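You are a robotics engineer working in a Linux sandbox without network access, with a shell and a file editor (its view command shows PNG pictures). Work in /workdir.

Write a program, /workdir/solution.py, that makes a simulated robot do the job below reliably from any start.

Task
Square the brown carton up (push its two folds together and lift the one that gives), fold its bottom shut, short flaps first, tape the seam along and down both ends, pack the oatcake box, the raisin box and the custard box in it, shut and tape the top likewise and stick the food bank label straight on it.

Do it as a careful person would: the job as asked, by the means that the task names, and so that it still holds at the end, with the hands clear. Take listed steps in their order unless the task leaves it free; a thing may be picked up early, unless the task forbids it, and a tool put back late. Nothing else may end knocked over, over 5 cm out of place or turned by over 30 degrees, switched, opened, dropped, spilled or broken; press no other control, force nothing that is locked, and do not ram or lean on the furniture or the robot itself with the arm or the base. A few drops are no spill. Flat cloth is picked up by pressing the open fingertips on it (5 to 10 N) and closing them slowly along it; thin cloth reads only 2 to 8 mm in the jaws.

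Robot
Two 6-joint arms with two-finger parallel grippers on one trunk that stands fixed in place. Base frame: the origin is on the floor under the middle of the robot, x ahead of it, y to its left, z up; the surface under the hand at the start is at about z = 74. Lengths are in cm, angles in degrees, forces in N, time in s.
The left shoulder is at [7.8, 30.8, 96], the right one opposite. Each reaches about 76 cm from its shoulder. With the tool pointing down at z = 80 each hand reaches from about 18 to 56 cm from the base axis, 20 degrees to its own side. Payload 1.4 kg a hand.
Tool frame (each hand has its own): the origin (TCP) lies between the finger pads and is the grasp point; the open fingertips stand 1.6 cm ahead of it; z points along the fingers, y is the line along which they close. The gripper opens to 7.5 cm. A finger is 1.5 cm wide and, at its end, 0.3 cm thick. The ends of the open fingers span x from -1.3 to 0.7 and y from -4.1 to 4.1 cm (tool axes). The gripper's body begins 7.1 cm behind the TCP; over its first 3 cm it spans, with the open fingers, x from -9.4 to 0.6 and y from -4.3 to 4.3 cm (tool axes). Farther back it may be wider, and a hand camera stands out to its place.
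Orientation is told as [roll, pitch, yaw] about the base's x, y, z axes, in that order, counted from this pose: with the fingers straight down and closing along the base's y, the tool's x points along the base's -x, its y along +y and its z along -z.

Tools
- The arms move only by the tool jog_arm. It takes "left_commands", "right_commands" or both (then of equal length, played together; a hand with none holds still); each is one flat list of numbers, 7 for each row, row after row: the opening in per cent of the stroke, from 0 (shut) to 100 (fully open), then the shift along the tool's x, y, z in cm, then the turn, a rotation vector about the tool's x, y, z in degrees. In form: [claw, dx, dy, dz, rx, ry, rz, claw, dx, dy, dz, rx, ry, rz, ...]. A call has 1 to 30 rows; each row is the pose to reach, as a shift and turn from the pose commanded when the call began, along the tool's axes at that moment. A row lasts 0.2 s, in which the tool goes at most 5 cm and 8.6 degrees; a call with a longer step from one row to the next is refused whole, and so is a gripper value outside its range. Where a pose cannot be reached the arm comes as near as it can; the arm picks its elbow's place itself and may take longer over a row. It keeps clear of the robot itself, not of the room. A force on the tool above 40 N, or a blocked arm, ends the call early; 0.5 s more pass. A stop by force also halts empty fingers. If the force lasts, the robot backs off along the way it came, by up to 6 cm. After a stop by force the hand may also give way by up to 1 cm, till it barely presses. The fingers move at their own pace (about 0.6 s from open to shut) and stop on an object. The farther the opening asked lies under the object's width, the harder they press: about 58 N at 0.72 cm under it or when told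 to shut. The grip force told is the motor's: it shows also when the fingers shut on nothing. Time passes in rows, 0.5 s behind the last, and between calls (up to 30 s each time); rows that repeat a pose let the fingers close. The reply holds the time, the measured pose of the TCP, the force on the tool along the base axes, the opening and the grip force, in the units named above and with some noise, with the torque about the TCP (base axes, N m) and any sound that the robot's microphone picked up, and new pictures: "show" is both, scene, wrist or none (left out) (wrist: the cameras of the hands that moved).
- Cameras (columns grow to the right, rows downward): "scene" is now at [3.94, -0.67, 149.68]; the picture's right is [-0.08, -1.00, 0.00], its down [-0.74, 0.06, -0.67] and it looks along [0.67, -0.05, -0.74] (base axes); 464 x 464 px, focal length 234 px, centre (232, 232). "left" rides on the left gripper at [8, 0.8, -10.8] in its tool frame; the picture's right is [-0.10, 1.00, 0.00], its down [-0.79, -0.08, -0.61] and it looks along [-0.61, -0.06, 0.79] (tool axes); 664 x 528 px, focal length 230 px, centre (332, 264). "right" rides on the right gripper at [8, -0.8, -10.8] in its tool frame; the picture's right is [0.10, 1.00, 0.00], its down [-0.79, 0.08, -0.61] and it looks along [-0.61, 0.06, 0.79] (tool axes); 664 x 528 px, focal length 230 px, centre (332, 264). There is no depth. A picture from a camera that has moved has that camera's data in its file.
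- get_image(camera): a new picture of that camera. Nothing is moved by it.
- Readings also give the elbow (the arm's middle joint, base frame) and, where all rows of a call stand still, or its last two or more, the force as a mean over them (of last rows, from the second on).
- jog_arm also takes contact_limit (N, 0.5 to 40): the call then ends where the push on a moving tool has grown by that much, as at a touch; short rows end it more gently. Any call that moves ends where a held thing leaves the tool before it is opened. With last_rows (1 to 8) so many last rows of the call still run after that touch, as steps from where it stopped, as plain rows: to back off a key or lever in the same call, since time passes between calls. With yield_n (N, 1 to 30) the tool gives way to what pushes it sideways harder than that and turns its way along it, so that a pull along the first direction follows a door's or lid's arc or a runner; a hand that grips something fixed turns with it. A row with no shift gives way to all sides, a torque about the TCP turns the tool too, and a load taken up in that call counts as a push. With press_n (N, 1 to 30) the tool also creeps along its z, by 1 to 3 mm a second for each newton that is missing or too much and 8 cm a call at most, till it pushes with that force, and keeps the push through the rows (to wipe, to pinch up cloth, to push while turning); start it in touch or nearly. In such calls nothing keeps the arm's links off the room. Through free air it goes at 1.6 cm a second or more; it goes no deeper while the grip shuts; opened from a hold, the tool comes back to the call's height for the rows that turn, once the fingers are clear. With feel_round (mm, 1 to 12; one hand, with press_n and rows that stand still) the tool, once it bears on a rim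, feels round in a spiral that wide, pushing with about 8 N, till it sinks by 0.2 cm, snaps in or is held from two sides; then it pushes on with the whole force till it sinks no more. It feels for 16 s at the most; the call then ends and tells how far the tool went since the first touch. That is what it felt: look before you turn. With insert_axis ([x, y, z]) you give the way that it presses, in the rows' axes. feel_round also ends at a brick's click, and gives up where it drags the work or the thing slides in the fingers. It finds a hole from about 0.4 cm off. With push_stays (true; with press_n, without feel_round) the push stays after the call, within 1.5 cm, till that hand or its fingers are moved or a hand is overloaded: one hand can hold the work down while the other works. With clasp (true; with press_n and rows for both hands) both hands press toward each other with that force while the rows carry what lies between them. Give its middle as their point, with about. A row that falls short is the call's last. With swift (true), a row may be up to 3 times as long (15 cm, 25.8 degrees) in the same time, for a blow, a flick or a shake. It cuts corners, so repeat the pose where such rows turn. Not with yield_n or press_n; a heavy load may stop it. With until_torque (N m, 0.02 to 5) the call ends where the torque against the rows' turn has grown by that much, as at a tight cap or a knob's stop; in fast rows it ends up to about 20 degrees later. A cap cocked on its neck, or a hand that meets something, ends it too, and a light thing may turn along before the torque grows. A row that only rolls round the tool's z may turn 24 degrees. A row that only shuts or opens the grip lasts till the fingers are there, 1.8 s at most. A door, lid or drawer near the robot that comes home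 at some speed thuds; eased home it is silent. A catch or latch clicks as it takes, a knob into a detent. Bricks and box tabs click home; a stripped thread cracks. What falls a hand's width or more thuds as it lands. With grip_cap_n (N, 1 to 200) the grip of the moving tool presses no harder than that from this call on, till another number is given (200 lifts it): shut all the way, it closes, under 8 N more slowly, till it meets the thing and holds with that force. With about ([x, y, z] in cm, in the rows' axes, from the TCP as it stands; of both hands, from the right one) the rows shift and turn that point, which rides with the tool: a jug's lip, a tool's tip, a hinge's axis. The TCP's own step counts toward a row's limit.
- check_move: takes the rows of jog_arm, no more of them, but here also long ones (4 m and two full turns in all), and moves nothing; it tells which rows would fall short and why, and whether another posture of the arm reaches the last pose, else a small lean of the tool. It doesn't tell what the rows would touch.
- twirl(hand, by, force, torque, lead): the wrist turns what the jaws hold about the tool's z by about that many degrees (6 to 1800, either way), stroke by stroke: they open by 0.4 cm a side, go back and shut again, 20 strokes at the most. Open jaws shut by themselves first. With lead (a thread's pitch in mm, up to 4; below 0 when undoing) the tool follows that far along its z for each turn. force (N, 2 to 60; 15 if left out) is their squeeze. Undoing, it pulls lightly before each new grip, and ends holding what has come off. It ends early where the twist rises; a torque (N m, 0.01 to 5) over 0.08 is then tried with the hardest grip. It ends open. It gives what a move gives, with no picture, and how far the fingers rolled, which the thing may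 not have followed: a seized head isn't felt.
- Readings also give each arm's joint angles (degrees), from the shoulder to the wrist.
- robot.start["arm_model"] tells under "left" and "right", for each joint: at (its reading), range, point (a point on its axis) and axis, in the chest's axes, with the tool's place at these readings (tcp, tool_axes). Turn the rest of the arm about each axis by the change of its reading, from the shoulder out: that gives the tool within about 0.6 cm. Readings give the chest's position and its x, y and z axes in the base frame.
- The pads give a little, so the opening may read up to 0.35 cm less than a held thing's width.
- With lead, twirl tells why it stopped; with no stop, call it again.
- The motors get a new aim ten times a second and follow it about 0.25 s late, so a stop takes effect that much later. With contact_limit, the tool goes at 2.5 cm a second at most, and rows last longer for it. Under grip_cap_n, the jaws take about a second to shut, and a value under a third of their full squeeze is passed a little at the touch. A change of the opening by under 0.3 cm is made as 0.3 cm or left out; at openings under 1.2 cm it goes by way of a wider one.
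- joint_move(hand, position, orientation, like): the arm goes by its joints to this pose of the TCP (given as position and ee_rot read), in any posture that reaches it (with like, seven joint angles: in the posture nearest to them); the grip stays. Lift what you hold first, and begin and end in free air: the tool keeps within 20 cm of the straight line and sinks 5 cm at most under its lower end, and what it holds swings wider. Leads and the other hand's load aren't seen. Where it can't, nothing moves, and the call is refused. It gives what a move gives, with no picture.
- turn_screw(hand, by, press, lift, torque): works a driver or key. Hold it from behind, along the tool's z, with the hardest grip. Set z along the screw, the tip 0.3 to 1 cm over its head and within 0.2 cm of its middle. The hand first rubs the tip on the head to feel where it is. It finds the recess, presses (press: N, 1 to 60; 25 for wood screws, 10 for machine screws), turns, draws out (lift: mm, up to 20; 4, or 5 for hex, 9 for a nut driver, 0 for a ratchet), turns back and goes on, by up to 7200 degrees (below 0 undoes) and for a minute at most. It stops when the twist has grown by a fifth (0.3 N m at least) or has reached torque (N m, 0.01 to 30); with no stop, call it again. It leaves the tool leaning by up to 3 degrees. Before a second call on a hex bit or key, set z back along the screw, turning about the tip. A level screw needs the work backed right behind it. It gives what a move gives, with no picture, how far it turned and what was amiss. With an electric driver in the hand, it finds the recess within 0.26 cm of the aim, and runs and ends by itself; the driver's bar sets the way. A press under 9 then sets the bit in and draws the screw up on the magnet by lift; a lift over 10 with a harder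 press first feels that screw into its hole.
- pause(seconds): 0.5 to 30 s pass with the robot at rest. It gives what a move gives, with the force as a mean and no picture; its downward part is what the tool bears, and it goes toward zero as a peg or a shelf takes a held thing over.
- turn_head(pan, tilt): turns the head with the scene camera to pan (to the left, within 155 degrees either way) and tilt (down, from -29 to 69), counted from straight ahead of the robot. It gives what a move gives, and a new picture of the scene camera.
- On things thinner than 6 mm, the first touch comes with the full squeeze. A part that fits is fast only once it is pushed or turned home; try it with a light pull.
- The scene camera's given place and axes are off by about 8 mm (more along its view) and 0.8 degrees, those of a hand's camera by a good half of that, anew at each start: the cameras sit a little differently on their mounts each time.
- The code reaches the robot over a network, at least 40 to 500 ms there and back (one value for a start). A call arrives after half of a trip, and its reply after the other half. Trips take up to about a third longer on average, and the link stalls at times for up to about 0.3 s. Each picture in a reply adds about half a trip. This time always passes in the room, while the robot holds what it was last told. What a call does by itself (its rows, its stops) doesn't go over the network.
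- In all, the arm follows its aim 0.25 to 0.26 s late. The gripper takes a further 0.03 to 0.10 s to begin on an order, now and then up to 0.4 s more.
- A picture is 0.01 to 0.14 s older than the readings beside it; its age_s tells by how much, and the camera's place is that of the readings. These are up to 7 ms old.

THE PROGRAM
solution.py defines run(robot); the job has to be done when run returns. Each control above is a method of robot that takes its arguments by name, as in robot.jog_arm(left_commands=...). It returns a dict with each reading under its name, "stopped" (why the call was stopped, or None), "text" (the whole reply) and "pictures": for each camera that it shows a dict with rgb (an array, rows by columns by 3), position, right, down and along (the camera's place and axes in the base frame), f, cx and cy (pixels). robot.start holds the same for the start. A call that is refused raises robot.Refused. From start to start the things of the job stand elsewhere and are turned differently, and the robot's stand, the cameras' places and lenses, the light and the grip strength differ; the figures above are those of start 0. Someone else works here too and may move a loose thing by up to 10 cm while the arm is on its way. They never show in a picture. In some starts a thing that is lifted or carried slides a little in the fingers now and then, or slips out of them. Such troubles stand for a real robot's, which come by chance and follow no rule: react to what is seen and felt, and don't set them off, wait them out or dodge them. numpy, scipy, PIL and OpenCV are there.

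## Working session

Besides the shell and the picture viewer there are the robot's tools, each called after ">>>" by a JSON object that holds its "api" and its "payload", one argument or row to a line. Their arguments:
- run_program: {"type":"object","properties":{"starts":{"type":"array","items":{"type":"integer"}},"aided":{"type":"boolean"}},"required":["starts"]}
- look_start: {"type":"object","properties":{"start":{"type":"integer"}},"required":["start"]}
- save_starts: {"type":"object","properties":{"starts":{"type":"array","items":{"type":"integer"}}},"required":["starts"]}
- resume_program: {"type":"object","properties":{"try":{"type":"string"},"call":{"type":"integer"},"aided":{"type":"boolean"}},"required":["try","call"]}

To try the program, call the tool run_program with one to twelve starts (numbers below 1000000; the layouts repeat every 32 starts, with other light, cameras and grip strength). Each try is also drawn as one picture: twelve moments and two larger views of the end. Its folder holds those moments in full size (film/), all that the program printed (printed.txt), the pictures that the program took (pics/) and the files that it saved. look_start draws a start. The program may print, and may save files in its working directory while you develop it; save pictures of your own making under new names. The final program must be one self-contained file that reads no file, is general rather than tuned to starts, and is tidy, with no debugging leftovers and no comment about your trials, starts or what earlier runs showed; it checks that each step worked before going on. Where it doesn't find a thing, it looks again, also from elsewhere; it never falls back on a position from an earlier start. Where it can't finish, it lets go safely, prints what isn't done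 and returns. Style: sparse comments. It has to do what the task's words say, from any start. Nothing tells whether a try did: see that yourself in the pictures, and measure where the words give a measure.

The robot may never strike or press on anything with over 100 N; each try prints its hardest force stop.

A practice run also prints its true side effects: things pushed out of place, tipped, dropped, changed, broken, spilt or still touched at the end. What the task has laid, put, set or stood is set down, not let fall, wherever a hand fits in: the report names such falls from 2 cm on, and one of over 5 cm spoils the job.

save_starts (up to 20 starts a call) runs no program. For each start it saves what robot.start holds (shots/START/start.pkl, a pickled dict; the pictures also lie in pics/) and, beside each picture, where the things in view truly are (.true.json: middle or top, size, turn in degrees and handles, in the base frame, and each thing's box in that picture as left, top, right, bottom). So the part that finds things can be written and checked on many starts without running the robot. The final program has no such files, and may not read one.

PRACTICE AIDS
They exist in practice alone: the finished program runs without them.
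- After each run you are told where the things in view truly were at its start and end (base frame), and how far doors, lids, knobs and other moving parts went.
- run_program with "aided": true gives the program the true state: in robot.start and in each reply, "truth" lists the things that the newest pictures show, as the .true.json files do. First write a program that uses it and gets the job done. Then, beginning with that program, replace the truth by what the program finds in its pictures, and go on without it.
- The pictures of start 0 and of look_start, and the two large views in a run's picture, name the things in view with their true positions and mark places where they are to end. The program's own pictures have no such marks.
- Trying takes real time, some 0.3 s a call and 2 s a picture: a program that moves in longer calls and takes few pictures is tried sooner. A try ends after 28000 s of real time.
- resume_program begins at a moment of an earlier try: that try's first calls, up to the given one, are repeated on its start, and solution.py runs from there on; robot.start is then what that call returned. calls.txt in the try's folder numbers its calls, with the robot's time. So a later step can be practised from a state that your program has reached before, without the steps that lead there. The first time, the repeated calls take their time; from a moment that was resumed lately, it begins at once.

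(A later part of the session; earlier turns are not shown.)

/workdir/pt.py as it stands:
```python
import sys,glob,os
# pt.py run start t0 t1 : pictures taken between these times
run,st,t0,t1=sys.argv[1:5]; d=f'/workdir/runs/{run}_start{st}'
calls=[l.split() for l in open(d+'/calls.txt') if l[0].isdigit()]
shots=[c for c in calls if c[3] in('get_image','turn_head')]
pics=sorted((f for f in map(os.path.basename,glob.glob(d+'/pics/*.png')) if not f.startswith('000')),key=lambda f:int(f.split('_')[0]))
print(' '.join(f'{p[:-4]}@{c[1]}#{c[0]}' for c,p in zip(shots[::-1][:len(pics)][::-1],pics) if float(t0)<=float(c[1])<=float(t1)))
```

```bash
cd /workdir && cat src/eyes.py
```

```text
# ---------------------------------------------------------------- vision

PLATE_EDGES = 16.35, -8.2, 44.1, 85
KERNEL = np.ones((5, 5), np.uint8)


class View:
    """A picture with its camera."""

    def __init__(self, picture, mount=(0, 0, 0, 0, 0, 0)):
        self.picture, self.rgb = picture, np.asarray(picture['rgb'], np.float32)
        R = Rot.from_matrix(np.column_stack([picture[k] for k in ('right', 'down', 'along')])).as_matrix()
        self.R, self.p = R @ rotv(mount[3:]), A(*picture['position']) + R @ A(*mount[:3])
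        self.f, self.centre = picture['f'], A(picture['cx'], picture['cy']) - 0.5

    def pixels(self, points):
        q = (np.asarray(points) - self.p) @ self.R
        return self.centre + self.f * q[..., :2] / np.maximum(q[..., 2:], 0.5)

    def rays(self, pixels):
        d = (np.asarray(pixels) - self.centre) / self.f
        return np.concatenate([d, np.ones_like(d[..., :1])], -1) @ self.R.T

    def onto(self, pixels, z):
        """Where the rays through these pixels meet a level."""
        d = self.rays(pixels)
        return self.p + d * (z - self.p[2]) / np.minimum(d[..., 2:], -0.01)


def sample(image, pixels):
    grid = np.float32(pixels).reshape(len(pixels), -1, 2)
    return cv2.remap(image, grid, None, cv2.INTER_LINEAR, borderMode=cv2.BORDER_REPLICATE).reshape(pixels.shape[:-1] + image.shape[2:])


def grid(xs, ys, z):
    return np.stack(np.meshgrid(xs, ys, [z], indexing='ij'), -1)[:, :, 0]


def fit_mount(picture, edges, crossing, reaches, spread):
    """How a camera sits off its given pose, from points on known edges, each with its ways outward and along."""
    points, outward, along = np.array(edges).transpose(1, 0, 2)
    mount, camera = np.zeros(6), {**picture, 'rgb': 0}
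    for reach in reaches:
        pixels = View(camera, mount).pixels(points[:, None] + outward[:, None] * np.linspace(-reach, reach, 81)[:, None])
        k, good = crossing(pixels)

        def misfit(m):
            view = View(camera, m)
            normal = np.cross(view.rays(pixels[np.arange(len(k)), k]), along)
            off = (((points - view.p) * normal).sum(1) / np.linalg.norm(normal, axis=1))[good]
            return np.r_[off / (1 + np.abs(off) * 4) ** 0.5 / 0.55, m / spread]

        mount = least_squares(misfit, mount).x
    return mount


def find_mount(picture):
    """The scene camera's mount, from the edges of the robot's own dark base plate."""
    def crossing(pixels):
        grey = sample(View(picture).rgb.mean(2), pixels)
        dark, light = np.median(grey[:, :15], 1), np.percentile(grey[:, -25:], 60, 1)
        k = (grey > (dark + light)[:, None] / 2).argmax(1)
        return k, (light > dark * 1.5) & (dark < np.median(dark) * 1.4) & (k > 5)

    front, back, side, level = PLATE_EDGES
    edges = [(A(front, y, level), X, Y) for y in np.arange(-38, 39, 1.5)]
    edges += [(A(back, s * y, level), -X, Y) for y in np.arange(14, 39, 1.0) for s in (1, -1)]
    edges += [(A(x, s * side, level), Y * s, X) for x in np.r_[-6.5:0:0.4, 13.8:15.3:0.3] for s in (1, -1)]
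    return fit_mount(picture, edges, crossing, (3.5, 1.6, 1.2), A(0.5, 0.5, 1.2, 0.6, 0.6, 0.6))


def table_shade(view):
    """The table's own colour as it drifts across the picture, and on the whole."""
    h, w = view.rgb.shape[:2]
    pixels = view.pixels(grid(np.arange(22, 78, 1.5), np.arange(-70, 46, 1.5), TABLE)).reshape(-1, 2)
    pixels = pixels[((pixels > 0) & (pixels < (w - 1, h - 1))).all(1)]
    colour = np.log(sample(cv2.blur(view.rgb, (3, 3)), pixels) + 1)
    low, high = pixels.min(0), pixels.max(0)

    def terms(p):
        u, v = np.moveaxis((np.clip(p, low, high) - low) / (high - low) - 0.5, -1, 0)
        return np.stack([u * 0 + 1, u, v, u * u, u * v, v * v], -1)

    white = np.median(colour[colour[:, 2] >= np.percentile(colour[:, 2], 60)], 0)
    colour -= white
    k, M = np.zeros((6, 3)), terms(pixels)
    for limit in (0.2, 0.12, 0.07, 0.05):
        off = colour - M @ k
        good = (np.abs(off.mean(1)) < limit * 1.5) & (np.ptp(off, axis=1) < limit * 0.7)
        k = np.linalg.solve(M[good].T @ M[good] + np.diag([0.1, 0.3, 0.3, 0.6, 0.6, 0.6]), M[good].T @ colour[good])
    return np.exp(white + terms(np.stack(np.meshgrid(np.arange(w), np.arange(h)), -1)) @ k), np.exp(white + colour[good].mean(0))


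def ramp(v, low, high):
    return np.clip((v - low) / (high - low), 0, 1)


def colours(shade):
    """How much each pixel looks like each of the job's materials, from 0 to 1."""
    r, g, b = np.moveaxis(shade, -1, 0)
    total = r + g + b + 0.25
    red, yellow = (r - g) / total, (g - b) / total
    warm = ramp(red + yellow, 0.02, 0.115) * ramp(yellow - 0.25 * red, -0.01, 0.015)
    raisin = ramp(yellow - red, 0.04, 0.1) * ramp(yellow, 0.04, 0.09)
    return {'oatcake box': ramp(-red - yellow, 0.03, 0.11) * ramp(-yellow, 0.01, 0.04),
            'raisin box': raisin,
            'custard box': ramp(red, 0.02, 0.07) * ramp(-yellow - 0.1 * red, -0.005, 0.012),
            'red': ramp(red - yellow, 0.07, 0.16) * ramp(yellow + 0.12 * red, -0.005, 0.012),
            'card': warm * (1 - raisin),
            'warmth': red + yellow,
            'light': r + g + b,
            'dark': ramp(total, 3, 1.4) * ramp(red + yellow, 0.04, 0.02),
            'table': ramp(total, 2.5, 2.9) * ramp(np.abs(red) + np.abs(yellow), 0.04, 0.025) * ramp(red, -0.02, -0.008)}


def blobs(mask, join=1):
    """The pixels of each patch in a mask, largest first."""
    solid = np.uint8(mask > 0.5)
    count, labels = cv2.connectedComponents(cv2.dilate(solid, np.ones((join, join), np.uint8)))
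    return sorted((np.argwhere((labels == i) & (solid > 0))[:, ::-1] for i in range(1, count)), key=len, reverse=True)


def fingers(shade):
    return np.uint8((shade.max(2) < 0.5) & (np.abs(colours(shade)['warmth'] - 0.01) < 0.075))


def find_hand_mount(picture, white, arm):
    """How a hand's camera sits off its given place, from the tips of the open fingers."""
    view = View(picture)
    dark = cv2.medianBlur(fingers(cv2.blur(view.rgb, (3, 3)) / np.float32(white)), 5)
    tips, found = [arm.point(A(0.15, s * 4, 1.6)) for s in (1, -1)], []
    for u, v in np.int32(view.pixels(tips)):
        pixels = max(blobs(dark[v - 22:v + 45, u - 30:u + 30]), key=len, default=np.zeros((1, 2)))
        found.append(pixels[pixels[:, 1] < pixels[:, 1].min() + 3].mean(0) + (u - 30, v - 22))
    fit = least_squares(lambda m: np.r_[(View(picture, (*m, 0, 0, 0)).pixels(tips) - found).ravel(), m * 2], np.zeros(3))
    return np.r_[fit.x * (fit.cost < 25), 0, 0, 0]


def paint(shape, outlines, zoom=1, holes=0):
    """Fills the hulls of some sets of pixels; the last ones may be holes."""
    canvas = np.zeros(shape[:2], np.uint8)
    for i, pixels in enumerate(outlines):
        points = np.int32(np.clip((np.asarray(pixels) + 0.5) * zoom - 0.5, -9e3, 9e3) * 16)
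        cv2.fillConvexPoly(canvas, cv2.convexHull(points), int(i < len(outlines) - holes), shift=4)
    return canvas


def match(view, mask, model, starts, steps, seen, holes=0):
    """Moves a model of convex solids until its outline fits a mask; returns its numbers and the share that fits."""
    pixels = np.vstack([view.pixels(solid) for start in starts for solid in model(*start)])
    margin = max(np.ptp(pixels, axis=0).max() * 0.3, 8)
    low = np.int32(np.clip(pixels.min(0) - margin, 0, A(*mask.shape[::-1]) - 2))
    high = np.int32(np.maximum(pixels.max(0) + margin, low + 2))
    window = np.s_[low[1]:high[1], low[0]:high[0]]
    zoom = int(np.clip(380 / (high - low).max(), 1, 6))
    gain = (2 * mask[window] - 1) * seen[window]
    gain = cv2.resize(cv2.GaussianBlur(np.float32(gain), (0, 0), 0.9), None, fx=zoom, fy=zoom)

    def cover(numbers):
        return paint(gain.shape, [view.pixels(solid) - low for solid in model(*numbers)], zoom, holes)

    def score(numbers):
        canvas = cover(numbers)
        return cv2.mean(gain, canvas)[0] * cv2.countNonZero(canvas)

    def climb(numbers, sizes):
        best = score(numbers)
        for size in sizes:
            for _ in range(12):
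                moves = [numbers + s * size * step for step in np.diag(steps) for s in (1, -1)]
                moves += [(a + b) - numbers for a, b in combinations(sorted(moves, key=score)[-3:], 2)]
                top, move = max(((score(m), m) for m in moves), key=lambda m: m[0])
                if top <= best:
                    break
                best, numbers = top, move
        return best, numbers

    rough = sorted((A(*start) for start in starts), key=score)[-3:]
    numbers = climb(max((climb(start, (1, 0.5)) for start in rough), key=lambda m: m[0])[1], (0.25, 0.12, 0.06))[1]
    inside, patch = cover(numbers) > 0, gain > 0
    return numbers, (inside & patch).sum() / max((inside & (gain < 0) | patch).sum(), 1)


def filled(mask, pixels):
    """A patch with its print and its holes filled in."""
    hull = paint(mask.shape, [pixels])
    return np.maximum(mask * cv2.dilate(hull, np.ones((3, 3), np.uint8)), cv2.erode(hull, np.ones((3, 3), np.uint8)))


def cuboid(size):
    return lambda x, y, yaw: [Block((x, y, TABLE), yaw, size - A(0.5, 0.5, 0)).corners()]


def drum(gun, radius, levels):
    return [gun.at(HUB[0] + radius * cos(a), HUB[1] + radius * sin(a), z) for a in range(0, 360, 30) for z in levels]


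def red_parts(x, y, yaw):
    gun = Gun((x, y, TABLE), yaw)
    return [drum(gun, 3.7, [5.6]), Block(gun.at(0.4, 0, 1.6), yaw, (12.4, 2.1, 2.6)).corners()]


def feeder_parts(x, y, yaw):
    """The feeder's body, and the white part of the label on it."""
    label = Block((x, y, TABLE), yaw, LABEL)
    return [Block(label.at(2.6), yaw, FEEDER).corners(), Block(label.at(-1.1, 0, 7.5), yaw, (9.2, 7.6, 0)).corners()]


def tube_parts(x, y, yaw, angle):
    tube, angle = Block((x, y, TABLE), yaw, TUBE), max(angle, 15)
    return [[tube.at(u, v - up * cos(angle), up * sin(angle) + 0.4 * (up > 0)) for u in (-12.3, 12.3) for v in (-11.1, 11.1) for up in (0, 15.2)]]


class Form:
    """A state of the carton: its size, and a model of its outline with the numbers to try."""

    def __init__(self, size, model=None, turns=range(-90, 90, 15), more=((),)):
        self.size, self.model, self.turns, self.more = size, model or cuboid(size), turns, more


def standing(hinge, short=90, near=90, far=90):
    """The carton on end, with its upper flaps folded by so many degrees."""
    def parts(x, y, yaw):
        body = Block((x, y, TABLE), wrap(yaw, 180), (2 * WIDE - 0.1, 2 * LONG - 0.1, hinge + 0.2))
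        flaps = [[body.at(s * (WIDE - r * sin(a)), v, hinge + r * cos(a)) for v in (-11, 11) for r in (0, FLAP)] for s, a in ((1, far), (-1, near))]
        flaps += [[body.at(u, s * (LONG - r * sin(short)), hinge + r * cos(short)) for u in (-7.5, 7.5) for r in (0, 7)] for s in (1, -1)]
        return [body.corners(), *flaps]

    return Form(A(2 * WIDE + 0.4, 2 * LONG + 0.4, hinge + max(FLAP * cos(min(near, far)), 0.3)), parts)


FLAT_FORM, LYING_FORM = Form(FLAT, cuboid(FLAT - (0.1, 0.4, 0.3))), Form(LYING, turns=range(-45, 46, 15))
TUBE_FORM = Form(TUBE, tube_parts, range(-30, 31, 15), [(a,) for a in (30, 60, 90)])


def unfolded(carton, form):
    """The outline that a flat or opened carton has when flat, and how far its wall stands up."""
    return (carton, 0) if form is FLAT_FORM else (Block(carton.at(0, -7.6), carton.yaw, FLAT), carton.angle)


class Sight:
    """What one picture shows of the job's things; the finders give None for what they can't make out."""

    def __init__(self, view, white, arms=()):
        self.view, self.shade = view, view.rgb / np.float32(white)
        self.mask = colours(self.shade)
        self.seen = np.ones(view.rgb.shape[:2], np.uint8)
        for *centre, radius in arms:
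            depth = (A(*centre) - view.p) @ view.R[:, 2]
            if depth > radius:
                cv2.circle(self.seen, tuple(map(int, view.pixels(A(*centre)))), int(view.f * (radius + 0.7) / depth + 1), 0, -1)

    def area(self, points):
        return paint(self.seen.shape, [self.view.pixels(points)])

    def share(self, kind, points):
        return sample(self.mask[kind], self.view.pixels(np.array(points)))

    def patches(self, kind, region, least, join=0.3, seen=1):
        """Patches of a material within a region, at least so many square cm large."""
        def scale(p):
            return max((p - self.view.p) @ self.view.R[:, 2], 5) / self.view.f

        found = blobs(self.mask[kind] * self.area(region.corners()) * self.seen * seen, int(join / scale(region.foot)) + 1)
        return [p for p in found if len(p) * scale(self.view.onto(p.mean(0), TABLE + 3)) ** 2 > least]

    def table(self):
        """The table's front and left edge."""
        xs, ys = np.arange(45, 15, -0.25), np.arange(38, 75, 0.25)
        front = cv2.blur(self.share('table', grid(xs, np.arange(-55, 44, 0.25), TABLE)), (48, 3))
        edge = xs[np.argmin(front.max(1) > 0.8)] + 0.6
        side = self.share('table', grid(np.arange(edge + 3, edge + 45), ys, TABLE))
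        return edge, ys[np.argmin(side.mean(0) > 0.35)] - 0.3

    def box(self, name, region):
        """From close by, the box's size in the picture also tells its distance."""
        def model(x, y, yaw, nearer):
            return [Block((x, y, TABLE) + unit(ray) * nearer, yaw, BOXES[name] - A(1, 1, 0) * (0.2 if close else 0.5)).corners()]

        for pixels in self.patches(name, region, 10, 2)[:2]:
            middle = self.view.onto(pixels.mean(0), TABLE + 2.5)
            ray = self.view.p - middle
            close = norm(ray) < 25
            starts = [(*(middle - unit(ray) * back)[:2], yaw, 0) for yaw in range(0, 180, 15) for back in (0, 2.5, 5)[:1 + 2 * close]]
            numbers, fit = match(self.view, filled(self.mask[name], pixels), model, starts, (0.6, 0.6, 8, close), self.seen)
            if fit > 0.7:
                return Block((*model(*numbers)[0].mean(0)[:2], TABLE), wrap(numbers[2], 180), BOXES[name])
        return None

    def gun(self, region):
        patches = self.patches('red', region, 5)[:3]
        places = [self.view.onto(p.mean(0), TABLE + 4.5) for p in patches]
        starts = [(*a[:2], heading(b - a) - 12) for a, b in permutations(places, 2)]
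        starts += [(*(a - rotv(Z * yaw) @ X * 6)[:2], yaw) for a in places for yaw in range(-180, 180, 20)]
        if starts:
            mask = self.mask['red'] * cv2.dilate(paint(self.seen.shape, patches), KERNEL)
            (x, y, yaw), fit = match(self.view, mask, red_parts, starts, (1, 1, 5), self.seen)
            if fit > 0.65:
                return Gun((x, y, TABLE), wrap(yaw))
        return None

    def label(self, region):
        """The label on its feeder."""
        seen = self.seen * (self.mask['card'] < 0.5)
        for pixels in self.patches('dark', region, 50, 0.8)[:3]:
            x, y, _ = self.view.onto(pixels.mean(0), TABLE + 4)
            starts = [(x - 2, y, a) for a in range(-60, 61, 15)]
            mask = self.mask['dark'] * cv2.dilate(paint(seen.shape, [pixels]), KERNEL)
            (x, y, yaw), fit = match(self.view, mask, feeder_parts, starts, (1, 1, 8), seen, 1)
            white = self.area(feeder_parts(x, y, yaw)[1])
            if fit > 0.6 and cv2.mean(seen, white)[0] > 0.7 and cv2.mean(mask, white * seen)[0] < 0.4:
                return Block((x, y, TABLE), yaw, LABEL)
        return None

    def label_again(self, label, R):
        """The label's place as seen from close by, set right across the fingers of a hand with the axes R."""
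        def model(*by):
            return [part + R[:, :2] @ by for part in feeder_parts(*label.foot[:2], label.yaw)]

        by, fit = match(self.view, self.mask['dark'], model, [(0, 0)], (1, 1), self.seen * (self.mask['card'] < 0.5), 1)
        return Block(label.foot + R[:, :2] @ by * 0.8, label.yaw, LABEL) if fit > 0.5 else None

    def card(self, region, gun, form, guess=None):
        """The carton in a given form, with how well that fits; what the gun's roll covers is left out."""
        seen = self.seen * (1 - self.area(drum(gun, 6.2, (0, 5.8)))) if gun else self.seen
        patches = self.patches('card', region, 60, 0.3, seen)
        if not patches:
            return None
        x, y, _ = guess.foot if guess else self.view.onto(patches[0].mean(0), TABLE + form.size[2] / 2)
        near = self.area(Block((x, y, TABLE), 0, (46, 54, form.size[2])).corners())
        mask = cv2.morphologyEx(self.mask['card'] * near, cv2.MORPH_CLOSE, KERNEL)
        places = [(x, y, guess.yaw)] if guess else [(x + u, y + v, yaw) for yaw in form.turns for u, v in ((-2, 0), (1, 0), (0, 4), (0, -4))]
        starts = [(*place, *more) for place in places for more in form.more]
        numbers = match(self.view, mask, form.model, starts, (1.5, 1.5, 6, 6)[:len(starts[0])], seen)[0]
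        outline = paint(seen.shape, [self.view.pixels(part) for part in form.model(*numbers)])
        patch = np.zeros_like(seen)
        patch[tuple(patches[0].T[::-1])] = 1
        agreed = outline * np.maximum(cv2.dilate(np.uint8(mask > 0.5), KERNEL[:3, :3]), cv2.erode(outline, KERNEL, iterations=2))
        carton = Block((*numbers[:2], TABLE), wrap(numbers[2], 180), form.size)
        carton.angle, carton.fit = numbers[-1], (agreed * seen).sum() / max((np.maximum(patch, outline) * seen).sum(), 1)
        return carton

    def open_above(self, carton):
        """Whether the carton's dim inside shows at its top rather than at its near side."""
        x, _, z = carton.size
        faces = [[[carton.at(*point) for point in ((t * x / 2, y, z), (-x / 2, y, z * (1 + t) / 2))] for t in (-0.5, 0, 0.5)] for y in range(-7, 8)]
        top, near = np.median(self.share('light', faces), (0, 1))
        return top < near

    def near_flap(self, carton, hinge):
        """How far the near flap is folded, from how much it hides of the gap between the short ones."""
        angles = range(-10, 46, 5)
        edge = [[carton.at(FLAP * sin(a) - WIDE, y, hinge + FLAP * cos(a)) for y in (-1.5, 0, 1.5)] for a in angles]
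        light = np.median(self.share('light', edge) * (self.share('card', edge) > 0.5), 1)
        return angles[np.argmin([*(light[1:] > 0.7 * light[0]), False])]

    def tape(self, points, bare):
        """Which points look browner than the bare card does."""
        return self.share('warmth', points) > max(np.median(self.share('warmth', bare)), 0.08) * 1.24

    def taped(self, carton, height, side):
        """The share of one half of the seam that has tape on both its sides."""
        def strip(*xs):
            return [[carton.at(x, side * y, height) for x in xs] for y in np.arange(0.3, 10.1, 0.5)]

        return np.all([self.tape(strip(0.8 * s, 1.1 * s, 1.4 * s), strip(-5.5, 5.5)).any(1) for s in (1, -1)], 0).mean()

    def tape_down(self, carton, hinge):
        """How far the tape reaches down the right end wall."""
        def strip(*xs):
            return [[carton.at(x, -LONG, hinge + z) for x in xs] for z in np.arange(1, -6, -0.2)]

        return (self.tape(strip(*np.arange(-6, 6, 0.2)), strip(-5.5, 5.5)[15:]).sum(1) * 0.2 > 3).sum() * 0.2

    def along_seam(self, carton, hinge):
        """A view from the carton's left end, set right by the carton's own edges."""
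        def crossing(pixels):
            card = sample(self.mask['card'], pixels)
            inner, outer = (cv2.blur(np.float32(v), (7, 1)) for v in (card, (1 - card) * sample(self.seen, pixels)))
            step = inner[:, :-8] * outer[:, 8:]
            return (step - np.abs(np.arange(-36, 37)) / 150).argmax(1) + 4, step.max(1) > 0.6

        ways = carton.W.T
        edges = [(carton.at(s * WIDE, y, hinge + 0.1), ways[0] * s, ways[1]) for y in np.arange(-6, 11, 0.5) for s in (1, -1)]
        edges += [(carton.at(s * WIDE, LONG, hinge - z), ways[0] * s, ways[2]) for z in np.arange(0.5, 9, 0.4) for s in (1, -1)]
        edges += [(carton.at(s * x, -LONG, hinge + 0.2), ways[2], ways[0]) for x in np.arange(4, 7.1, 0.3) for s in (1, -1)]
        return View(self.view.picture, fit_mount(self.view.picture, edges, crossing, (3.5, 3, 2, 2), A(4, 4, 4, 20, 20, 20)))

    def roller(self, carton, hinge, y):
        """The middle of the roller as it hangs beyond the carton's right end, from the tape that runs round it."""
        xs, zs = np.arange(-8, 8, 0.15), np.arange(-1, 8, 0.15)
        points = [[carton.at(x, y + 0.7, hinge + z) for z in zs] for x in xs]
        warmth = sample(self.mask['warmth'], self.along_seam(carton, hinge).pixels(points))
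        end = np.pad(np.ones((32, 10), np.float32), ((6, 6), (4, 0)))
        score = cv2.matchTemplate(np.float32(warmth), end / end.sum() - (1 - end) / (1 - end).sum(), cv2.TM_CCORR)
        i, k = np.unravel_index(score.argmax(), score.shape)
        self.dbg = score.max()
        return carton.at(xs[i + 21], y, hinge + zs[k + 4] + 0.7) if score.max() > 0.04 else None

    def label_end(self, guess, side):
        """The free end of the held label, against the card below it; the hand is on the given side."""
        xs, ys = np.arange(-6, 6, 0.15), np.arange(-4, 4, 0.15)
        paper = 1 - self.share('card', [[guess.at(x, side * y) for y in ys] for x in xs])
        k = np.argmax(paper.sum(0) * 0.15 > 4.5)
        run = paper[:, k + 2:k + 6].mean(1) if 0 < k < len(ys) - 9 else xs * 0
        if not 6 < run.sum() * 0.15 < 9.5:
            return None
        middle = xs @ run / run.sum() - 0.5
        rows = np.abs(xs - middle) < 3.1
        slope, y = np.polyfit(xs[rows] - middle, side * (ys[k + 8] - paper[rows, :k + 8].sum(1) * 0.15), 1)
        return Block(guess.at(middle, y), guess.yaw + heading((1, slope)), LABEL)

    def stuck_label(self, carton, place):
        def model(x, y, yaw):
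            return [Block((x, y, place.foot[2]), yaw, (LABEL[1], LABEL[0], 0)).corners()]

        top = self.area(Block(place.foot, place.yaw, (2 * WIDE - 1, 2 * LONG - 1.6, 0)).corners())
        (x, y, yaw), fit = match(self.view, 1 - self.mask['card'], model, [(*place.foot[:2], place.yaw)], (0.6, 0.6, 4), top)
        return Block((x, y, place.foot[2]), yaw, LABEL) if fit > 0.65 else None
```

```bash
cd /workdir && cat src/kin.py src/dev.py src/main.py mk.py tmp/jb.py lg.sh
```

```text
import re
from itertools import combinations, permutations, product, zip_longest

import cv2
import numpy as np
from scipy.optimize import least_squares
from scipy.spatial.transform import Rotation as Rot

X, Y, Z = np.eye(3)
DOWN = np.diag([-1.0, 1.0, -1.0])


def A(*v):
    return np.array(v, float)


def norm(v):
    return float(np.linalg.norm(v))


def unit(v):
    return np.asarray(v, float) / norm(v)


def sin(a):
    return np.sin(np.radians(a))


def cos(a):
    return np.cos(np.radians(a))


def wrap(a, period=360):
    return (a + period / 2) % period - period / 2


def heading(v):
    return float(np.degrees(np.arctan2(v[1], v[0])))


def rotv(v):
    return cv2.Rodrigues(np.radians(np.asarray(v, float)))[0]


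def logr(R):
    return Rot.from_matrix(R).as_rotvec(degrees=True)


def rpy(r, p, y):
    return rotv(Z * y) @ rotv(Y * p) @ rotv(X * r) @ DOWN


def to_rpy(R):
    return Rot.from_matrix(R @ DOWN).as_euler('xyz', degrees=True)


def frame(z, x):
    z = unit(z)
    x = unit(x - z * np.dot(x, z))
    return np.column_stack([x, np.cross(z, x), z])


def lean(way, tilt, roll=0):
    """Fingers tilted from straight down toward a heading, then rolled."""
    return rotv(Z * way) @ rotv(-Y * tilt) @ rotv(Z * roll) @ DOWN


# ---------------------------------------------------------------- arm model

SIDE = {'left': 1, 'right': -1}
UPPER, FORE, BEND, WRIST, HAND, CRANK = 26.4, 25.22, 13.76, 7.4, 16.55, 4.45
LIMITS = np.array([[-148, 173], [-88, 118], [28, 175], [-88, 88], [2, 178], [-118, 118]], float)
STIFFNESS = A(80, 80, 80, 10, 10, 10)
FRICTION = A(0.33, 0.52, 0.55, 0.6, 0.52, 0.35)


def ik(hand, p, R):
    """Joint angles for a TCP pose, and their least distance from a limit."""
    s, z = SIDE[hand], R[:, 2]
    w = p - CRANK * R[:, 0] - HAND * z - A(6, 30 * s, 96)
    az = np.arctan2(w[1], w[0])
    e, n = A(np.cos(az), np.sin(az), 0), A(-np.sin(az), np.cos(az), 0)
    side = np.arcsin(np.clip(z @ n, -1, 1))
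    pitch = (np.arctan2(z @ e, z[2]) + 0.5) % (2 * np.pi) - 0.5
    r = np.hypot(w[0], w[1]) - 2 - WRIST * np.sin(pitch)
    v = w[2] - WRIST * np.cos(pitch)
    elbow = np.arccos(np.clip((r * r + v * v - UPPER ** 2 - FORE ** 2) / (2 * UPPER * FORE), -1, 1))
    shoulder = np.arctan2(r, v) - np.arctan2(FORE * np.sin(elbow), UPPER + FORE * np.cos(elbow))
    x0 = np.cos(pitch) * e - np.sin(pitch) * Z
    roll = np.arctan2(R[:, 0] @ np.cross(z, x0), R[:, 0] @ x0)
    q = np.degrees([-s * az, shoulder, elbow, pitch - shoulder - elbow, s * side, -s * roll])
    q += [0, 0, BEND, -BEND, 90, 0]
    return q, min(*(q - LIMITS[:, 0]), *(LIMITS[:, 1] - q), 3 * (UPPER + FORE - 0.4 - np.hypot(r, v)))


def chain(hand, q):
    """TCP pose, and a point and the axis of each joint."""
    s = SIDE[hand]
    e, n = A(cos(q[0]), -s * sin(q[0]), 0), A(s * sin(q[0]), cos(q[0]), 0)
    pitch, side, roll = q[1] + q[2] + q[3], s * (q[4] - 90), -s * q[5]
    p0 = A(6, 30 * s, 96)
    p1 = p0 + 2 * e
    p2 = p1 + UPPER * (sin(q[1]) * e + cos(q[1]) * Z)
    p3 = p2 + FORE * (sin(q[1] + q[2] - BEND) * e + cos(q[1] + q[2] - BEND) * Z)
    d = sin(pitch) * e + cos(pitch) * Z
    p4 = p3 + WRIST * d
    z, x0 = cos(side) * d + sin(side) * n, cos(pitch) * e - sin(pitch) * Z
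    x = cos(roll) * x0 + sin(roll) * np.cross(z, x0)
    R = np.column_stack([x, np.cross(z, x), z])
    return p4 + CRANK * x + HAND * z, R, np.array([p0, p1, p2, p3, p4, p4]), np.array([-s * Z, n, n, n, -s * x0, -s * z])


def fk(hand, q):
    return chain(hand, q)[:2]


def give(hand, q, point, force):
    """Degrees by which the joints must be aimed further to exert a force at a point."""
    points, axes = chain(hand, q)[2:]
    return np.degrees(np.cross(axes, point - points) @ force / 100 / STIFFNESS)



# ---------------------------------------------------------------- arm shape

PLATE = A(16, 87)
FINGER = np.array([[-0.3, 0.1, 1.0, 0.6], [-0.6, 0.3, -0.6, 0.9], [-0.6, 0.6, -2.6, 1.2], [-2.6, 0.6, -2.6, 1.1],
                   [-1, 1, -5, 1.7], [-4.2, 1, -5, 1.7]])
PALM = np.array([[x, y, -7.4, 1.6] for x in (-0.9, -4.4, -7.9) for y in (-2.8, 0, 2.8)]
                + [[-4.4, 0, -11.5, 3], [-4.4, 0, -16.5, 3.2], [1.5, 0, -12.2, 0.9], [5, 0, -12, 0.9], [8.5, 0, -11.6, 1.9]])


def balls(hand, q, width=0):
    """The hand and forearm as spheres (x, y, z, radius); the fingers come first."""
    p, R, joints, axes = chain(hand, q)
    finger = FINGER + [0, width / 2, 0, 0]
    tool = np.vstack([finger, finger * [1, -1, 1, 1], PALM])
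    arm = [[*(joints[4] + SIDE[hand] * axes[4] * 6.5), 3.8], [*joints[3], 3.8]]
    arm += [[*(joints[2] + (joints[3] - joints[2]) * t), 3.5] for t in (0, 0.3, 0.55, 0.8)]
    return np.vstack([np.column_stack([p + tool[:, :3] @ R.T, tool[:, 3]]), arm])


def off_plate(s):
    d = s[:, [0, 2]] - PLATE
    return (np.linalg.norm(np.maximum(d, 0), axis=1) + np.minimum(d.max(1), 0) - s[:, 3]).min()


def apart(a, b):
    return (np.linalg.norm(a[:, None, :3] - b[None, :, :3], axis=2) - a[:, None, 3] - b[None, :, 3]).min()


class Block:
    """An upright cuboid: the middle of its underside, its turn and its size."""

    def __init__(self, foot, yaw, size):
        self.foot, self.yaw, self.size, self.W = A(*foot), yaw, A(*size), rotv(Z * yaw)

    def at(self, x=0, y=0, z=0):
        return self.foot + self.W @ A(x, y, z)

    def corners(self):
        return np.array([self.at(*(self.size * (x, y, z))) for z in (0, 1)
                         for x, y in ((0.5, 0.5), (0.5, -0.5), (-0.5, -0.5), (-0.5, 0.5))])

    def rim(self):
        """Points round the lower edge, as spheres of no size."""
        c = self.corners()[:4] + Z
        points = np.vstack([np.linspace(a, b, int(norm(b - a) / 2) + 2) for a, b in zip(c, np.roll(c, 1, 0))])
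        return np.column_stack([points, np.zeros(len(points))])

    def gap(self, s):
        d = np.abs((s[:, :3] - self.at(z=self.size[2] / 2)) @ self.W) - self.size / 2
        return (np.linalg.norm(np.maximum(d, 0), axis=1) + np.minimum(d.max(1), 0) - s[:, 3]).min()

import pickle, base64, sys, time
np.set_printoptions(precision=1, suppress=True, linewidth=200)
DRY = False; MOUNT27 = {'left': A(-0.16, 0.27, -0.78, 0, 0, 0), 'right': A(-0.44, -0.14, 0.09, 0, 0, 0)}; WHITE27 = {'left': A(175.4, 164.3, 152.7), 'right': A(200.3, 181.6, 166.)}
KNOWN = ('t:', 'left_', 'right_', 'chest', 'head', 'left joints', 'right joints', 'stops so far')
PTS = {'brown carton': (0, -7.7, 0), 'brown carton left wall': (11.2, 0, 0), 'brown carton right wall': (-11.2, 0, 0), 'brown carton back wall': (0, 7.7, 0)}
def flapstr(T): return ' '.join(''.join(w[0] for w in n.split()[2:]) + f"={t['now']:.0f}" for n, t in sorted(T.items()) if 'now' in t and abs(t['now']) > 1.5 and abs(t['now'] - 90) > 0.7 and n.split()[2:] not in (['back', 'wall'], ['right', 'wall']))
FULL = open('full.txt', 'w'); _print = print
def out(s, loud=True):
    s = s.replace('  ', ' ').replace('[ ', '['); FULL.write(s + '\n'); FULL.flush()
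    if loud: _print(s)
def print(*a): out(' '.join(map(str, a)))
def note(b, tag, *more):
    T = {t['name']: t for t in b.last.get('truth', [])}
    if tag == 'survey': more = [f"{k[:3]}{v.foot[:2]}{v.yaw:.0f}" for k, v in b.things.items() if k != 'carton']
    if tag == 'carton': c = b.things['carton']; more = [c.foot[:2], round(c.yaw, 1), f"h{c.size[2]:.1f} a{c.angle:.0f} fit{c.fit:.2f}"]
    if tag in ('roller', 'roll', 'lined') and 'handles' in T.get('red tape gun', ()):
        g = T['red tape gun']; h = A(*g['handles'][0]); d = A(*g['centre']) - h
        ex = unit(rotv(X * 10.5) @ d); r = h + 23.4 * ex - 3.4 * np.cross(-X, ex)
        W = [A(*t['centre']) for n, t in T.items() if n in ('brown carton left wall', 'brown carton right wall')]
        F = [A(*t['centre']) for n, t in T.items() if n.split()[2:] in ([s, 'bottom' if b.hinge > 15 else 'top', 'flap'] for s in ('front', 'back'))]
        more = (*more, 'true', r - Z * (TABLE + b.hinge), g['tilt'], 'walls', [w[:2].tolist() for w in W], np.mean(F, 0)[:2] if len(F) == 2 else '')
    s = f"[{tag} t{b.last['t']:.0f}] " + ' '.join(f"{m[:3]}{T[m]['centre']} y{T[m]['yaw']:.0f} t{T[m]['tilt']}" if isinstance(m, str) and m in T else f'{m:.2f}' if isinstance(m, float) else str(m) for m in more)
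    for h, a in b.arm.items():
        if norm(a.aim.p - REST[h].p) > 1: s += f" {h[0].upper()}e{a.point(a.aim.at) - a.aim.p}"
    out(s + ' ' + flapstr(T), tag in LOUD)
LOUD = ()
_take = Body.take
def take(s, reply):
    for l in reply['text'].split('\n'):
        if l and not l.startswith(KNOWN): out(f"   ! t{reply['t']:.0f} " + l[:200], 'heard' not in l or 'thud' in l)
    return _take(s, reply)
Body.take = take
_standing = standing
def standing(*a): f = _standing(*a); f.key = a; return f
def plain(v):
    if isinstance(v, Form): return {'__form': getattr(v, 'key', None) or next(k for k in ('FLAT_FORM', 'TUBE_FORM', 'LYING_FORM') if globals()[k] is v)}
    if isinstance(v, dict): return {k: plain(x) for k, x in v.items()}
    if isinstance(v, (list, tuple)): return type(v)(plain(x) for x in v)
    if type(v).__name__ in globals() and hasattr(v, '__dict__'): return {'__class': type(v).__name__, **plain({k: x for k, x in vars(v).items() if k not in ('sight', 'robot', 'last', 'left', 'right') and not k.startswith('_')})}
    return v
def build(v):
        if '__form' in v: k = v['__form']; return globals()[k] if isinstance(k, str) else standing(*(k + k[-1:] if len(k) == 3 else k))
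        d = {k: build(x) for k, x in v.items() if k != '__class'}
        if '__class' in v:
            o = object.__new__(globals()[v['__class']]); o.__dict__.update(d); return o
        return d
    if isinstance(v, (list, tuple)): return type(v)(build(x) for x in v)
    return v
def checkpoint(b, tag):
    if not DRY: pickle.dump((b.last['t'], plain(b), {k: v for k, v in b.last.items() if k != 'pictures'}), open(f'ck_{tag}.pkl', 'wb'))
def restore(robot):
    b = object.__new__(Job); b.robot = robot
    vars(b).update(vars(build(pickle.loads(base64.b64decode(RESUME))[1])))
    b.left, b.right = b.arm['left'], b.arm['right']
    if not isinstance(b.mount, dict): b.mount = {'scene': b.mount, **MOUNT27}; b.white = WHITE27
    for a in b.arm.values(): vars(a).setdefault('loose', False)
    vars(b).setdefault('holder', None); vars(b).setdefault('limp', STAGE in TAGS[:5])
    b.take(b.robot.start); b.look(); return b

TAGS = 'begin clear room square upend short1 long1 tape1 tape2 topple upright pack1 pack2 pack3 short2 long2 tape3 tape4 label smooth stow'.split()
def run(robot):
    b = restore(robot) if RESUME else Job(robot); stages = list(zip(TAGS, b.plan()))
    if RESUME: stages = stages[TAGS.index(STAGE) + 1:]
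    for tag, (_, f, *args) in stages:
        try: b.attempt(f, *args, tries=TRIES)
        except Trouble as e: print('TROUBLE', tag, e, b.last['t']); break
        out(f"== {tag} {b.last['t']}", False); checkpoint(b, tag)
        if tag == UNTIL: break
    print('END', tag, b.last['t'])
    robot.get_image(camera='scene'); robot.turn_head(pan=150, tilt=-20)
import sys,glob,os,pickle,base64,subprocess
# mk.py [RUN@tag] [until=tag] [loud=a,b] [files...]
os.chdir('/workdir'); extra="RESUME = None\n"; opt=dict(until='',loud='',tries='2'); files=[]
for a in sys.argv[1:]:
    if '@' in a:
        run,tag=a.split('@'); d=[r for r in sorted(glob.glob('runs/*')) if os.path.basename(r).startswith(run)][0]
        raw=open(f'{d}/ck_{tag}.pkl','rb').read(); t=pickle.loads(raw)[0]
        calls=[l.split() for l in open(d+'/calls.txt') if l[0].isdigit()]
        n=min(calls,key=lambda c:abs(float(c[1])-t)); print('resume',os.path.basename(d),'call',n,t)
        extra=f"RESUME = {base64.b64encode(raw).decode()!r}\nSTAGE = {tag!r}\n"
    elif '=' in a: k,v=a.split('='); opt[k]=v
    else: files.append(a)
open('solution.py','w').write(''.join(open(f'src/{f}.py').read() for f in ['kin','bot','poses','eyes','dev','job','main']+files)+extra+f"TRIES = {opt['tries']}\nUNTIL = {opt['until']!r}\nLOUD = {tuple(opt['loud'].split(','))!r}\n")
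subprocess.run(['python3','-m','py_compile','solution.py']); subprocess.run(['date'])
exec(open('/workdir/tmp/base.py').read())
os.chdir('/workdir/tmp')
exec(open('/workdir/src/dev.py').read()); exec(open('/workdir/src/job.py').read()); print=_print
def load(run,tag):
    d=glob.glob(f'/workdir/runs/{run}')[0]
    b=object.__new__(Job); t,s,last=pickle.load(open(f'{d}/ck_{tag}.pkl','rb')); vars(b).update(vars(build(s))); b.last=last
    b.left,b.right=b.arm['left'],b.arm['right']; return b
def shots(run):
    d=f'/workdir/runs/{run}'; calls=[l.split() for l in open(d+'/calls.txt') if l[0].isdigit()]
    s=[c for c in calls if c[3] in('get_image','turn_head')]
    pics=sorted((f for f in map(os.path.basename,glob.glob(d+'/pics/*.png')) if not f.startswith('000')),key=lambda f:int(f.split('_')[0]))
    return [(float(c[1]),p[:-4]) for c,p in zip(s[::-1][:len(pics)][::-1],pics)]
def at(run,tag,t=None):
    b=load(run,tag); t=t or b.last['t']+0.4
    b.k=min((s for s in shots(run) if 'scene' in s[1]),key=lambda s:abs(s[0]-t))[1]
    view=View(pic(run,b.k),b.mount['scene'])
    arms = np.vstack([b.shape(h, ik(h, arm.p, arm.R)[0]) for h, arm in b.arm.items()])
    b.sight=Sight(view,table_shade(view)[0],arms); return b
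# lg.sh run start pattern [n] [width]
grep -E "$3" /workdir/runs/$1_start$2/full.txt | cut -c1-${5:-150} | tail -${4:-30}
```

```bash
cd /workdir && grep -n "== topple" runs/127_start18/full.txt; sed -n '/== tape2/,$p' runs/127_start18/full.txt | grep -v survey | cut -c1-190 | head -50
```

```text
214:== topple 585.8
== tape2 563.4
[carton t563] [38.1 -0.9] 0.00 h18.0 a0 fit1.00 lw=89
[carton t563] [38.1 -1. ] 0.00 h18.0 a0 fit1.00 lw=89
[unmoved t569] carton [0.1 0. ] -0.70 1.00 Le[-0.2 -0.2 -0.1] Re[-0.1 0.1 -0. ] btf=2 lbf=94 lw=89 rbf=93
[clasp t574] -0.20 Le[-0.1 0.2 0.1] Re[0. -0.  0.1] lbf=93 lw=89 rbf=93
[toppled t580] Le[0.6 -0.3 1.8] Re[0.6 -0.1 0.9] lbf=93 lw=89 rbf=93
[carton t586] [48.7 -0.8] 7.50 h15.8 a8 fit0.89 
== topple 585.8
[carton t586] [47.3 -0.9] 7.50 h18.1 a8 fit0.90 
== upright 585.8
[carton t586] [47.3 -0.9] 7.10 h18.1 a7 fit0.90 
[unmoved t593] carton [0.9 0.2] 0.00 0.91 Le[0.3 -0.1 0.5] Re[-0.  0.3 0.4] lbf=93 lw=89 rbf=93
[carton t608] [36.8 -1.7] -0.80 h18.1 a-1 fit0.98 
[unmoved t614] carton [0. 0.] -0.70 0.97 Le[-0.1 0. -0.1] Re[-0.1 0.  0.1] lbf=92 lw=89 rbf=92
[carton t625] [38.3 -1.8] -2.20 h18.1 a-2 fit0.98 
[unmoved t628] oat[26.7, 42.2, 76.0] y90 t0 [-0. -0.7] 0.50 Le[0.1 -0.1 -0. ] rbf=92
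[box t634] oat[26.5, 42.2, 76.0] y90 t0 5.57 Le[0. -0. -0.1] 
[unmoved t644] carton [0.2 0.2] 1.20 0.96 Le[0.  0. -0.4] lbf=92 lw=89
[pack t647] oat[38.2, -1.8, 91.8] y-92 t5 Le[0.1 0.1 4.6] btf=5 lbf=92 lw=89
[pack t649] oat[38.3, -1.8, 91.8] y-92 t7 Le[0.3 -0.  7.5] btf=12 lbf=92 lw=89
[pack t650] oat[38.4, -1.9, 91.7] y-92 t4 Le[2.8 2. 7.7] btf=10 lbf=92 lw=89
[pack t651] oat[38.3, -1.9, 91.7] y-92 t4 Le[3.4 2.1 9.5] btf=11 lbf=92 lw=89
[pack t652] oat[38.3, -1.8, 91.8] y-92 t5 Le[3.4 3.2 10. ] btf=13 lbf=92 lw=89
  ! t654 stopped in row 2 (left hand): the force on the tool passed its limit at 42 N (the readings are from after the stop); the commanded pose is now the measured one
pack: an arm was stopped
[align t674] left [0.1 0.8 3.4] [-0.2 3.4 -0.2] 
[align t675] left [-0.  0.  0.4] [-0.5 0.8 -0.1] 
[carton t675] [38.7 -1. ] -2.20 h18.1 a-2 fit0.97 
[unmoved t678] oat[25.9, 40.3, 76.0] y91 t0 [-0.2 -0.7] 0.60 Le[-0. -0.1 0. ] btf=4
[box t683] oat[25.7, 40.3, 76.0] y92 t0 5.62 Le[0.1 -0.1 -0.1] btf=4
[unmoved t693] carton [0.3 0.1] 1.10 0.95 Le[0.1 -0.2 -0.3] btf=4 lbf=92 lw=89
[pack t696] oat[38.5, -1.1, 91.8] y-91 t5 Le[0. 0. 4.1] btf=5 lbf=92 lw=89
[pack t697] oat[38.5, -1.1, 91.8] y-92 t6 Le[0.2 -0.  7.6] btf=11 lbf=92 lw=89
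[pack t699] oat[38.6, -1.2, 91.7] y-92 t3 Le[2.6 2. 7.7] btf=8 lbf=92 lw=89
[pack t700] oat[38.6, -1.1, 91.7] y-92 t4 Le[3.2 2.2 9.3] btf=10 lbf=92 lw=89
[pack t701] oat[38.6, -1.1, 91.8] y-91 t5 Le[3.1 3.3 10. ] btf=12 lbf=92 lw=89
  ! t702 stopped in row 2 (left hand): the force on the tool passed its limit at 40 N (the readings are from after the stop); the commanded pose is now the measured one
pack: an arm was stopped
[align t722] left [0. 0.7 3. ] [-0.5 3.2 -0.2] 
[align t723] left [0. -0.1 0.5] [-0.6 0.6 -0. ] 
[carton t723] [38.9 -0.2] -1.50 h18.1 a-2 fit0.97 
[unmoved t729] oat[25.1, 38.7, 76.0] y93 t0 [-0.1 -1.1] -2.00 Le[-0.1 -0.1 0.1] btf=4
[box t734] oat[24.7, 38.7, 76.0] y91 t0 5.57 Le[-0.1 -0.2 -0.2] btf=4
[unmoved t744] carton [0.2 0.1] 1.10 0.95 Le[-0.  0.2 -0.5] btf=4 lbf=92
[pack t746] oat[38.8, 0.1, 91.8] y88 t5 Le[0.2 -0.1 3.8] btf=5 lbf=92
[pack t748] oat[38.8, 0.1, 91.8] y88 t7 Le[0.4 -0.2 7.5] btf=15 lbf=91
[pack t749] oat[38.9, 0.0, 91.8] y88 t4 Le[2.8 1.9 7.6] btf=10 lbf=91
[pack t750] oat[38.9, 0.1, 91.8] y88 t5 Le[3.3 2.2 9. ] btf=12 lbf=91
[pack t751] oat[38.9, 0.1, 91.8] y89 t5 Le[3.3 3.2 10. ] btf=13 lbf=91
  ! t752 stopped in row 2 (left hand): the force on the tool passed its limit at 42 N (the readings are from after the stop); the commanded pose is now the measured one
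```

```bash
cd /workdir && for s in 11 15; do echo "--- $s"; grep -n -B8 -A10 "held thing left" runs/127_start$s/full.txt | grep -v survey | cut -c1-210 | tail -40; done
```

```text
--- 11
396-[carton t1062] [38.3 -0.9] 5.20 h10.9 a5 fit1.00 
397-[unmoved t1068] carton [0.1 -0.1] -1.10 1.00 Le[-0.2 -0.1 -0.1] lw=88 rtf=95
398-[held t1073] Le[-0.2 0.3 -0.4] lw=88 rtf=95
399-[unmoved t1077] tape gun [-0.4 -0.4] -4.10 Le[-0.2 0.3 -0.4] Re[0. -0.  0.2] lw=88 rtf=95
400-[gun t1084] 2.18 Le[-0.2 0.3 -0.4] Re[-0. -0.1 0.3] lw=88 rtf=95
401-[gunup t1086] red[48.2, -52.5, 86.1] y23 t2 [42.4 -57.5 86.1] Le[-0.2 0.3 -0.4] Re[0.3 -0. -0. ] lw=88 rtf=95
402-  ! t1092 heard: thud
403:  ! t1092 stopped in row 28 (right hand): the held thing left the tool; the commanded pose is now the measured one
404-tape_end: an arm was stopped on its way
405-  ! t1095 heard: thud, thud
406-tape_end: the tape gun is not to be seen as it should be
407-tape_end: the tape gun is not to be seen as it should be
408-TROUBLE tape4 the tape gun is not to be seen as it should be 1141.1
409-END tape4 1141.1
--- 15
124-[carton t353] [41.5 -0.5] -0.40 h22.2 a-0 fit0.99 
125-[unmoved t359] carton [0.1 0.1] 0.70 0.99 Le[-0.2 0.1 0.2] bbf=53 fbf=52 lbf=94 lw=88 rbf=94
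126-[held t363] Le[0.5 0. -0. ] bbf=88 lbf=94 lw=87 rbf=94
127-[unmoved t368] tape gun [0. 0.4] -3.30 Le[0.5 0. -0. ] Re[0. 0. 0.3] bbf=88 lbf=94 lw=87 rbf=94
128-[gun t375] 2.18 Le[0.5 0. -0. ] Re[0.2 -0.1 1. ] bbf=88 lbf=94 lw=87 rbf=94
129-[gunup t376] red[60.1, -44.7, 85.8] y37 t4 [56.1 -50.3 86.2] Le[0.5 0. -0. ] Re[0.3 -0.2 0.1] bbf=88 lbf=94 lw=87 rbf=94
130-  ! t382 heard: thud
131:  ! t382 stopped in row 27 (right hand): the held thing left the tool; the commanded pose is now the measured one
132-tape_end: an arm was stopped on its way
133-  ! t385 heard: thud, thud, thud
134-  ! t401 left hand out of reach, approached as far as the arm can: row 11 (row 11: joint 4 at its end (1 is at the shoulder); short by 0.9 cm and 4.0 degrees)
135-  ! t402 left hand out of reach, approached as far as the arm can: row 3 (row 3: joint 4 at its end (1 is at the shoulder); short by 1.9 cm and 7.0 degrees)
136-tape_end: an arm was stopped on its way
137-tape_end: the tape gun is not to be seen as it should be
138-tape_end: the tape gun is not to be seen as it should be
139-TROUBLE tape1 the tape gun is not to be seen as it should be 446.9
140-END tape1 446.9
```

```bash
cd /workdir && python3 pt.py 127 18 560 630; python3 pt.py 127 11 1080 1100;  python3 pt.py 127 15 370 400; cat m.py | head -30
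```

```text
349_scene@563.5#316 350_scene@564.2#317 351_scene@564.7#318 353_scene@568.8#320 362_scene@585.9#329 363_scene@586.4#330 364_scene@587.0#331 366_scene@593.1#333 374_scene@607.9#341 376_scene@614.0#343 383_scene@625.3#350 386_left@628.7#353

248_scene@391.6#220 249_scene@393.2#221 250_scene@393.4#222 251_scene@394.9#223 252_scene@396.3#224 253_scene@396.5#225 254_scene@398.0#226
import sys,glob,os
from PIL import Image, ImageDraw
# m.py cols run/start/pic[:crop[:scale]] ...   pic: prefix in pics, or film/NN, or -k_cam (k-th last of a camera)
ims=[]; cols=int(sys.argv[1])
for a in sys.argv[2:]:
    p=a.split(':'); run,st,name=p[0].split('/',2); d=f'/workdir/runs/{run}_start{st}'
    if name.startswith('-'): k,cam=name.split('_'); fs=[sorted(glob.glob(f'{d}/pics/*{cam}.png'),key=lambda f:int(os.path.basename(f).split('_')[0]))[int(k)]]
    else: fs=sorted(glob.glob(f'{d}/pics/{name}*.png') or glob.glob(f'{d}/{name}*.png'))
    for f in fs:
        im=Image.open(f).convert('RGB')
        if len(p)>1 and p[1]: im=im.crop(tuple(map(int,p[1].split(','))))
        if len(p)>2: k=float(p[2]); im=im.resize((int(im.width*k),int(im.height*k)),Image.LANCZOS)
        ImageDraw.Draw(im).text((3,3),st+'/'+os.path.basename(f)[:-4],fill=(255,255,0)); ims.append(im)
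w=max(i.width for i in ims);h=max(i.height for i in ims)
M=Image.new('RGB',(w*min(cols,len(ims)),h*((len(ims)+cols-1)//cols)))
for k,im in enumerate(ims): M.paste(im,((k%cols)*w,(k//cols)*h))
M.save('/workdir/tmp/m.png'); print(M.size)
```

```bash
cd /workdir && python3 m.py 3 127/18/351:130,60,340,270:2 127/18/362:130,60,340,270:2 127/18/374:130,60,340,270:2 127/15/248::0.9 127/11/-1_scene::0.9 127/11/-3_scene::0.9; ls runs/127_start11/film runs/127_start11 | head -50 | tr '\n' ' '
```

```text
(1260, 840)
runs/127_start11: calls.txt ck_begin.pkl ck_clear.pkl ck_long1.pkl ck_long2.pkl ck_pack1.pkl ck_pack2.pkl ck_pack3.pkl ck_room.pkl ck_short1.pkl ck_short2.pkl ck_square.pkl ck_tape1.pkl ck_tape2.pkl ck_tape3.pkl ck_topple.pkl ck_upend.pkl ck_upright.pkl film film.png full.txt pics printed.txt solution.py  runs/127_start11/film: 00_0s.png 01_255s.png 02_536s.png 03_700s.png 04_816s.png 05_929s.png 06_1029s.png 07_1104s.png 08_1107s.png 09_1123s.png 10_1127s.png 11_1144s.png 
```

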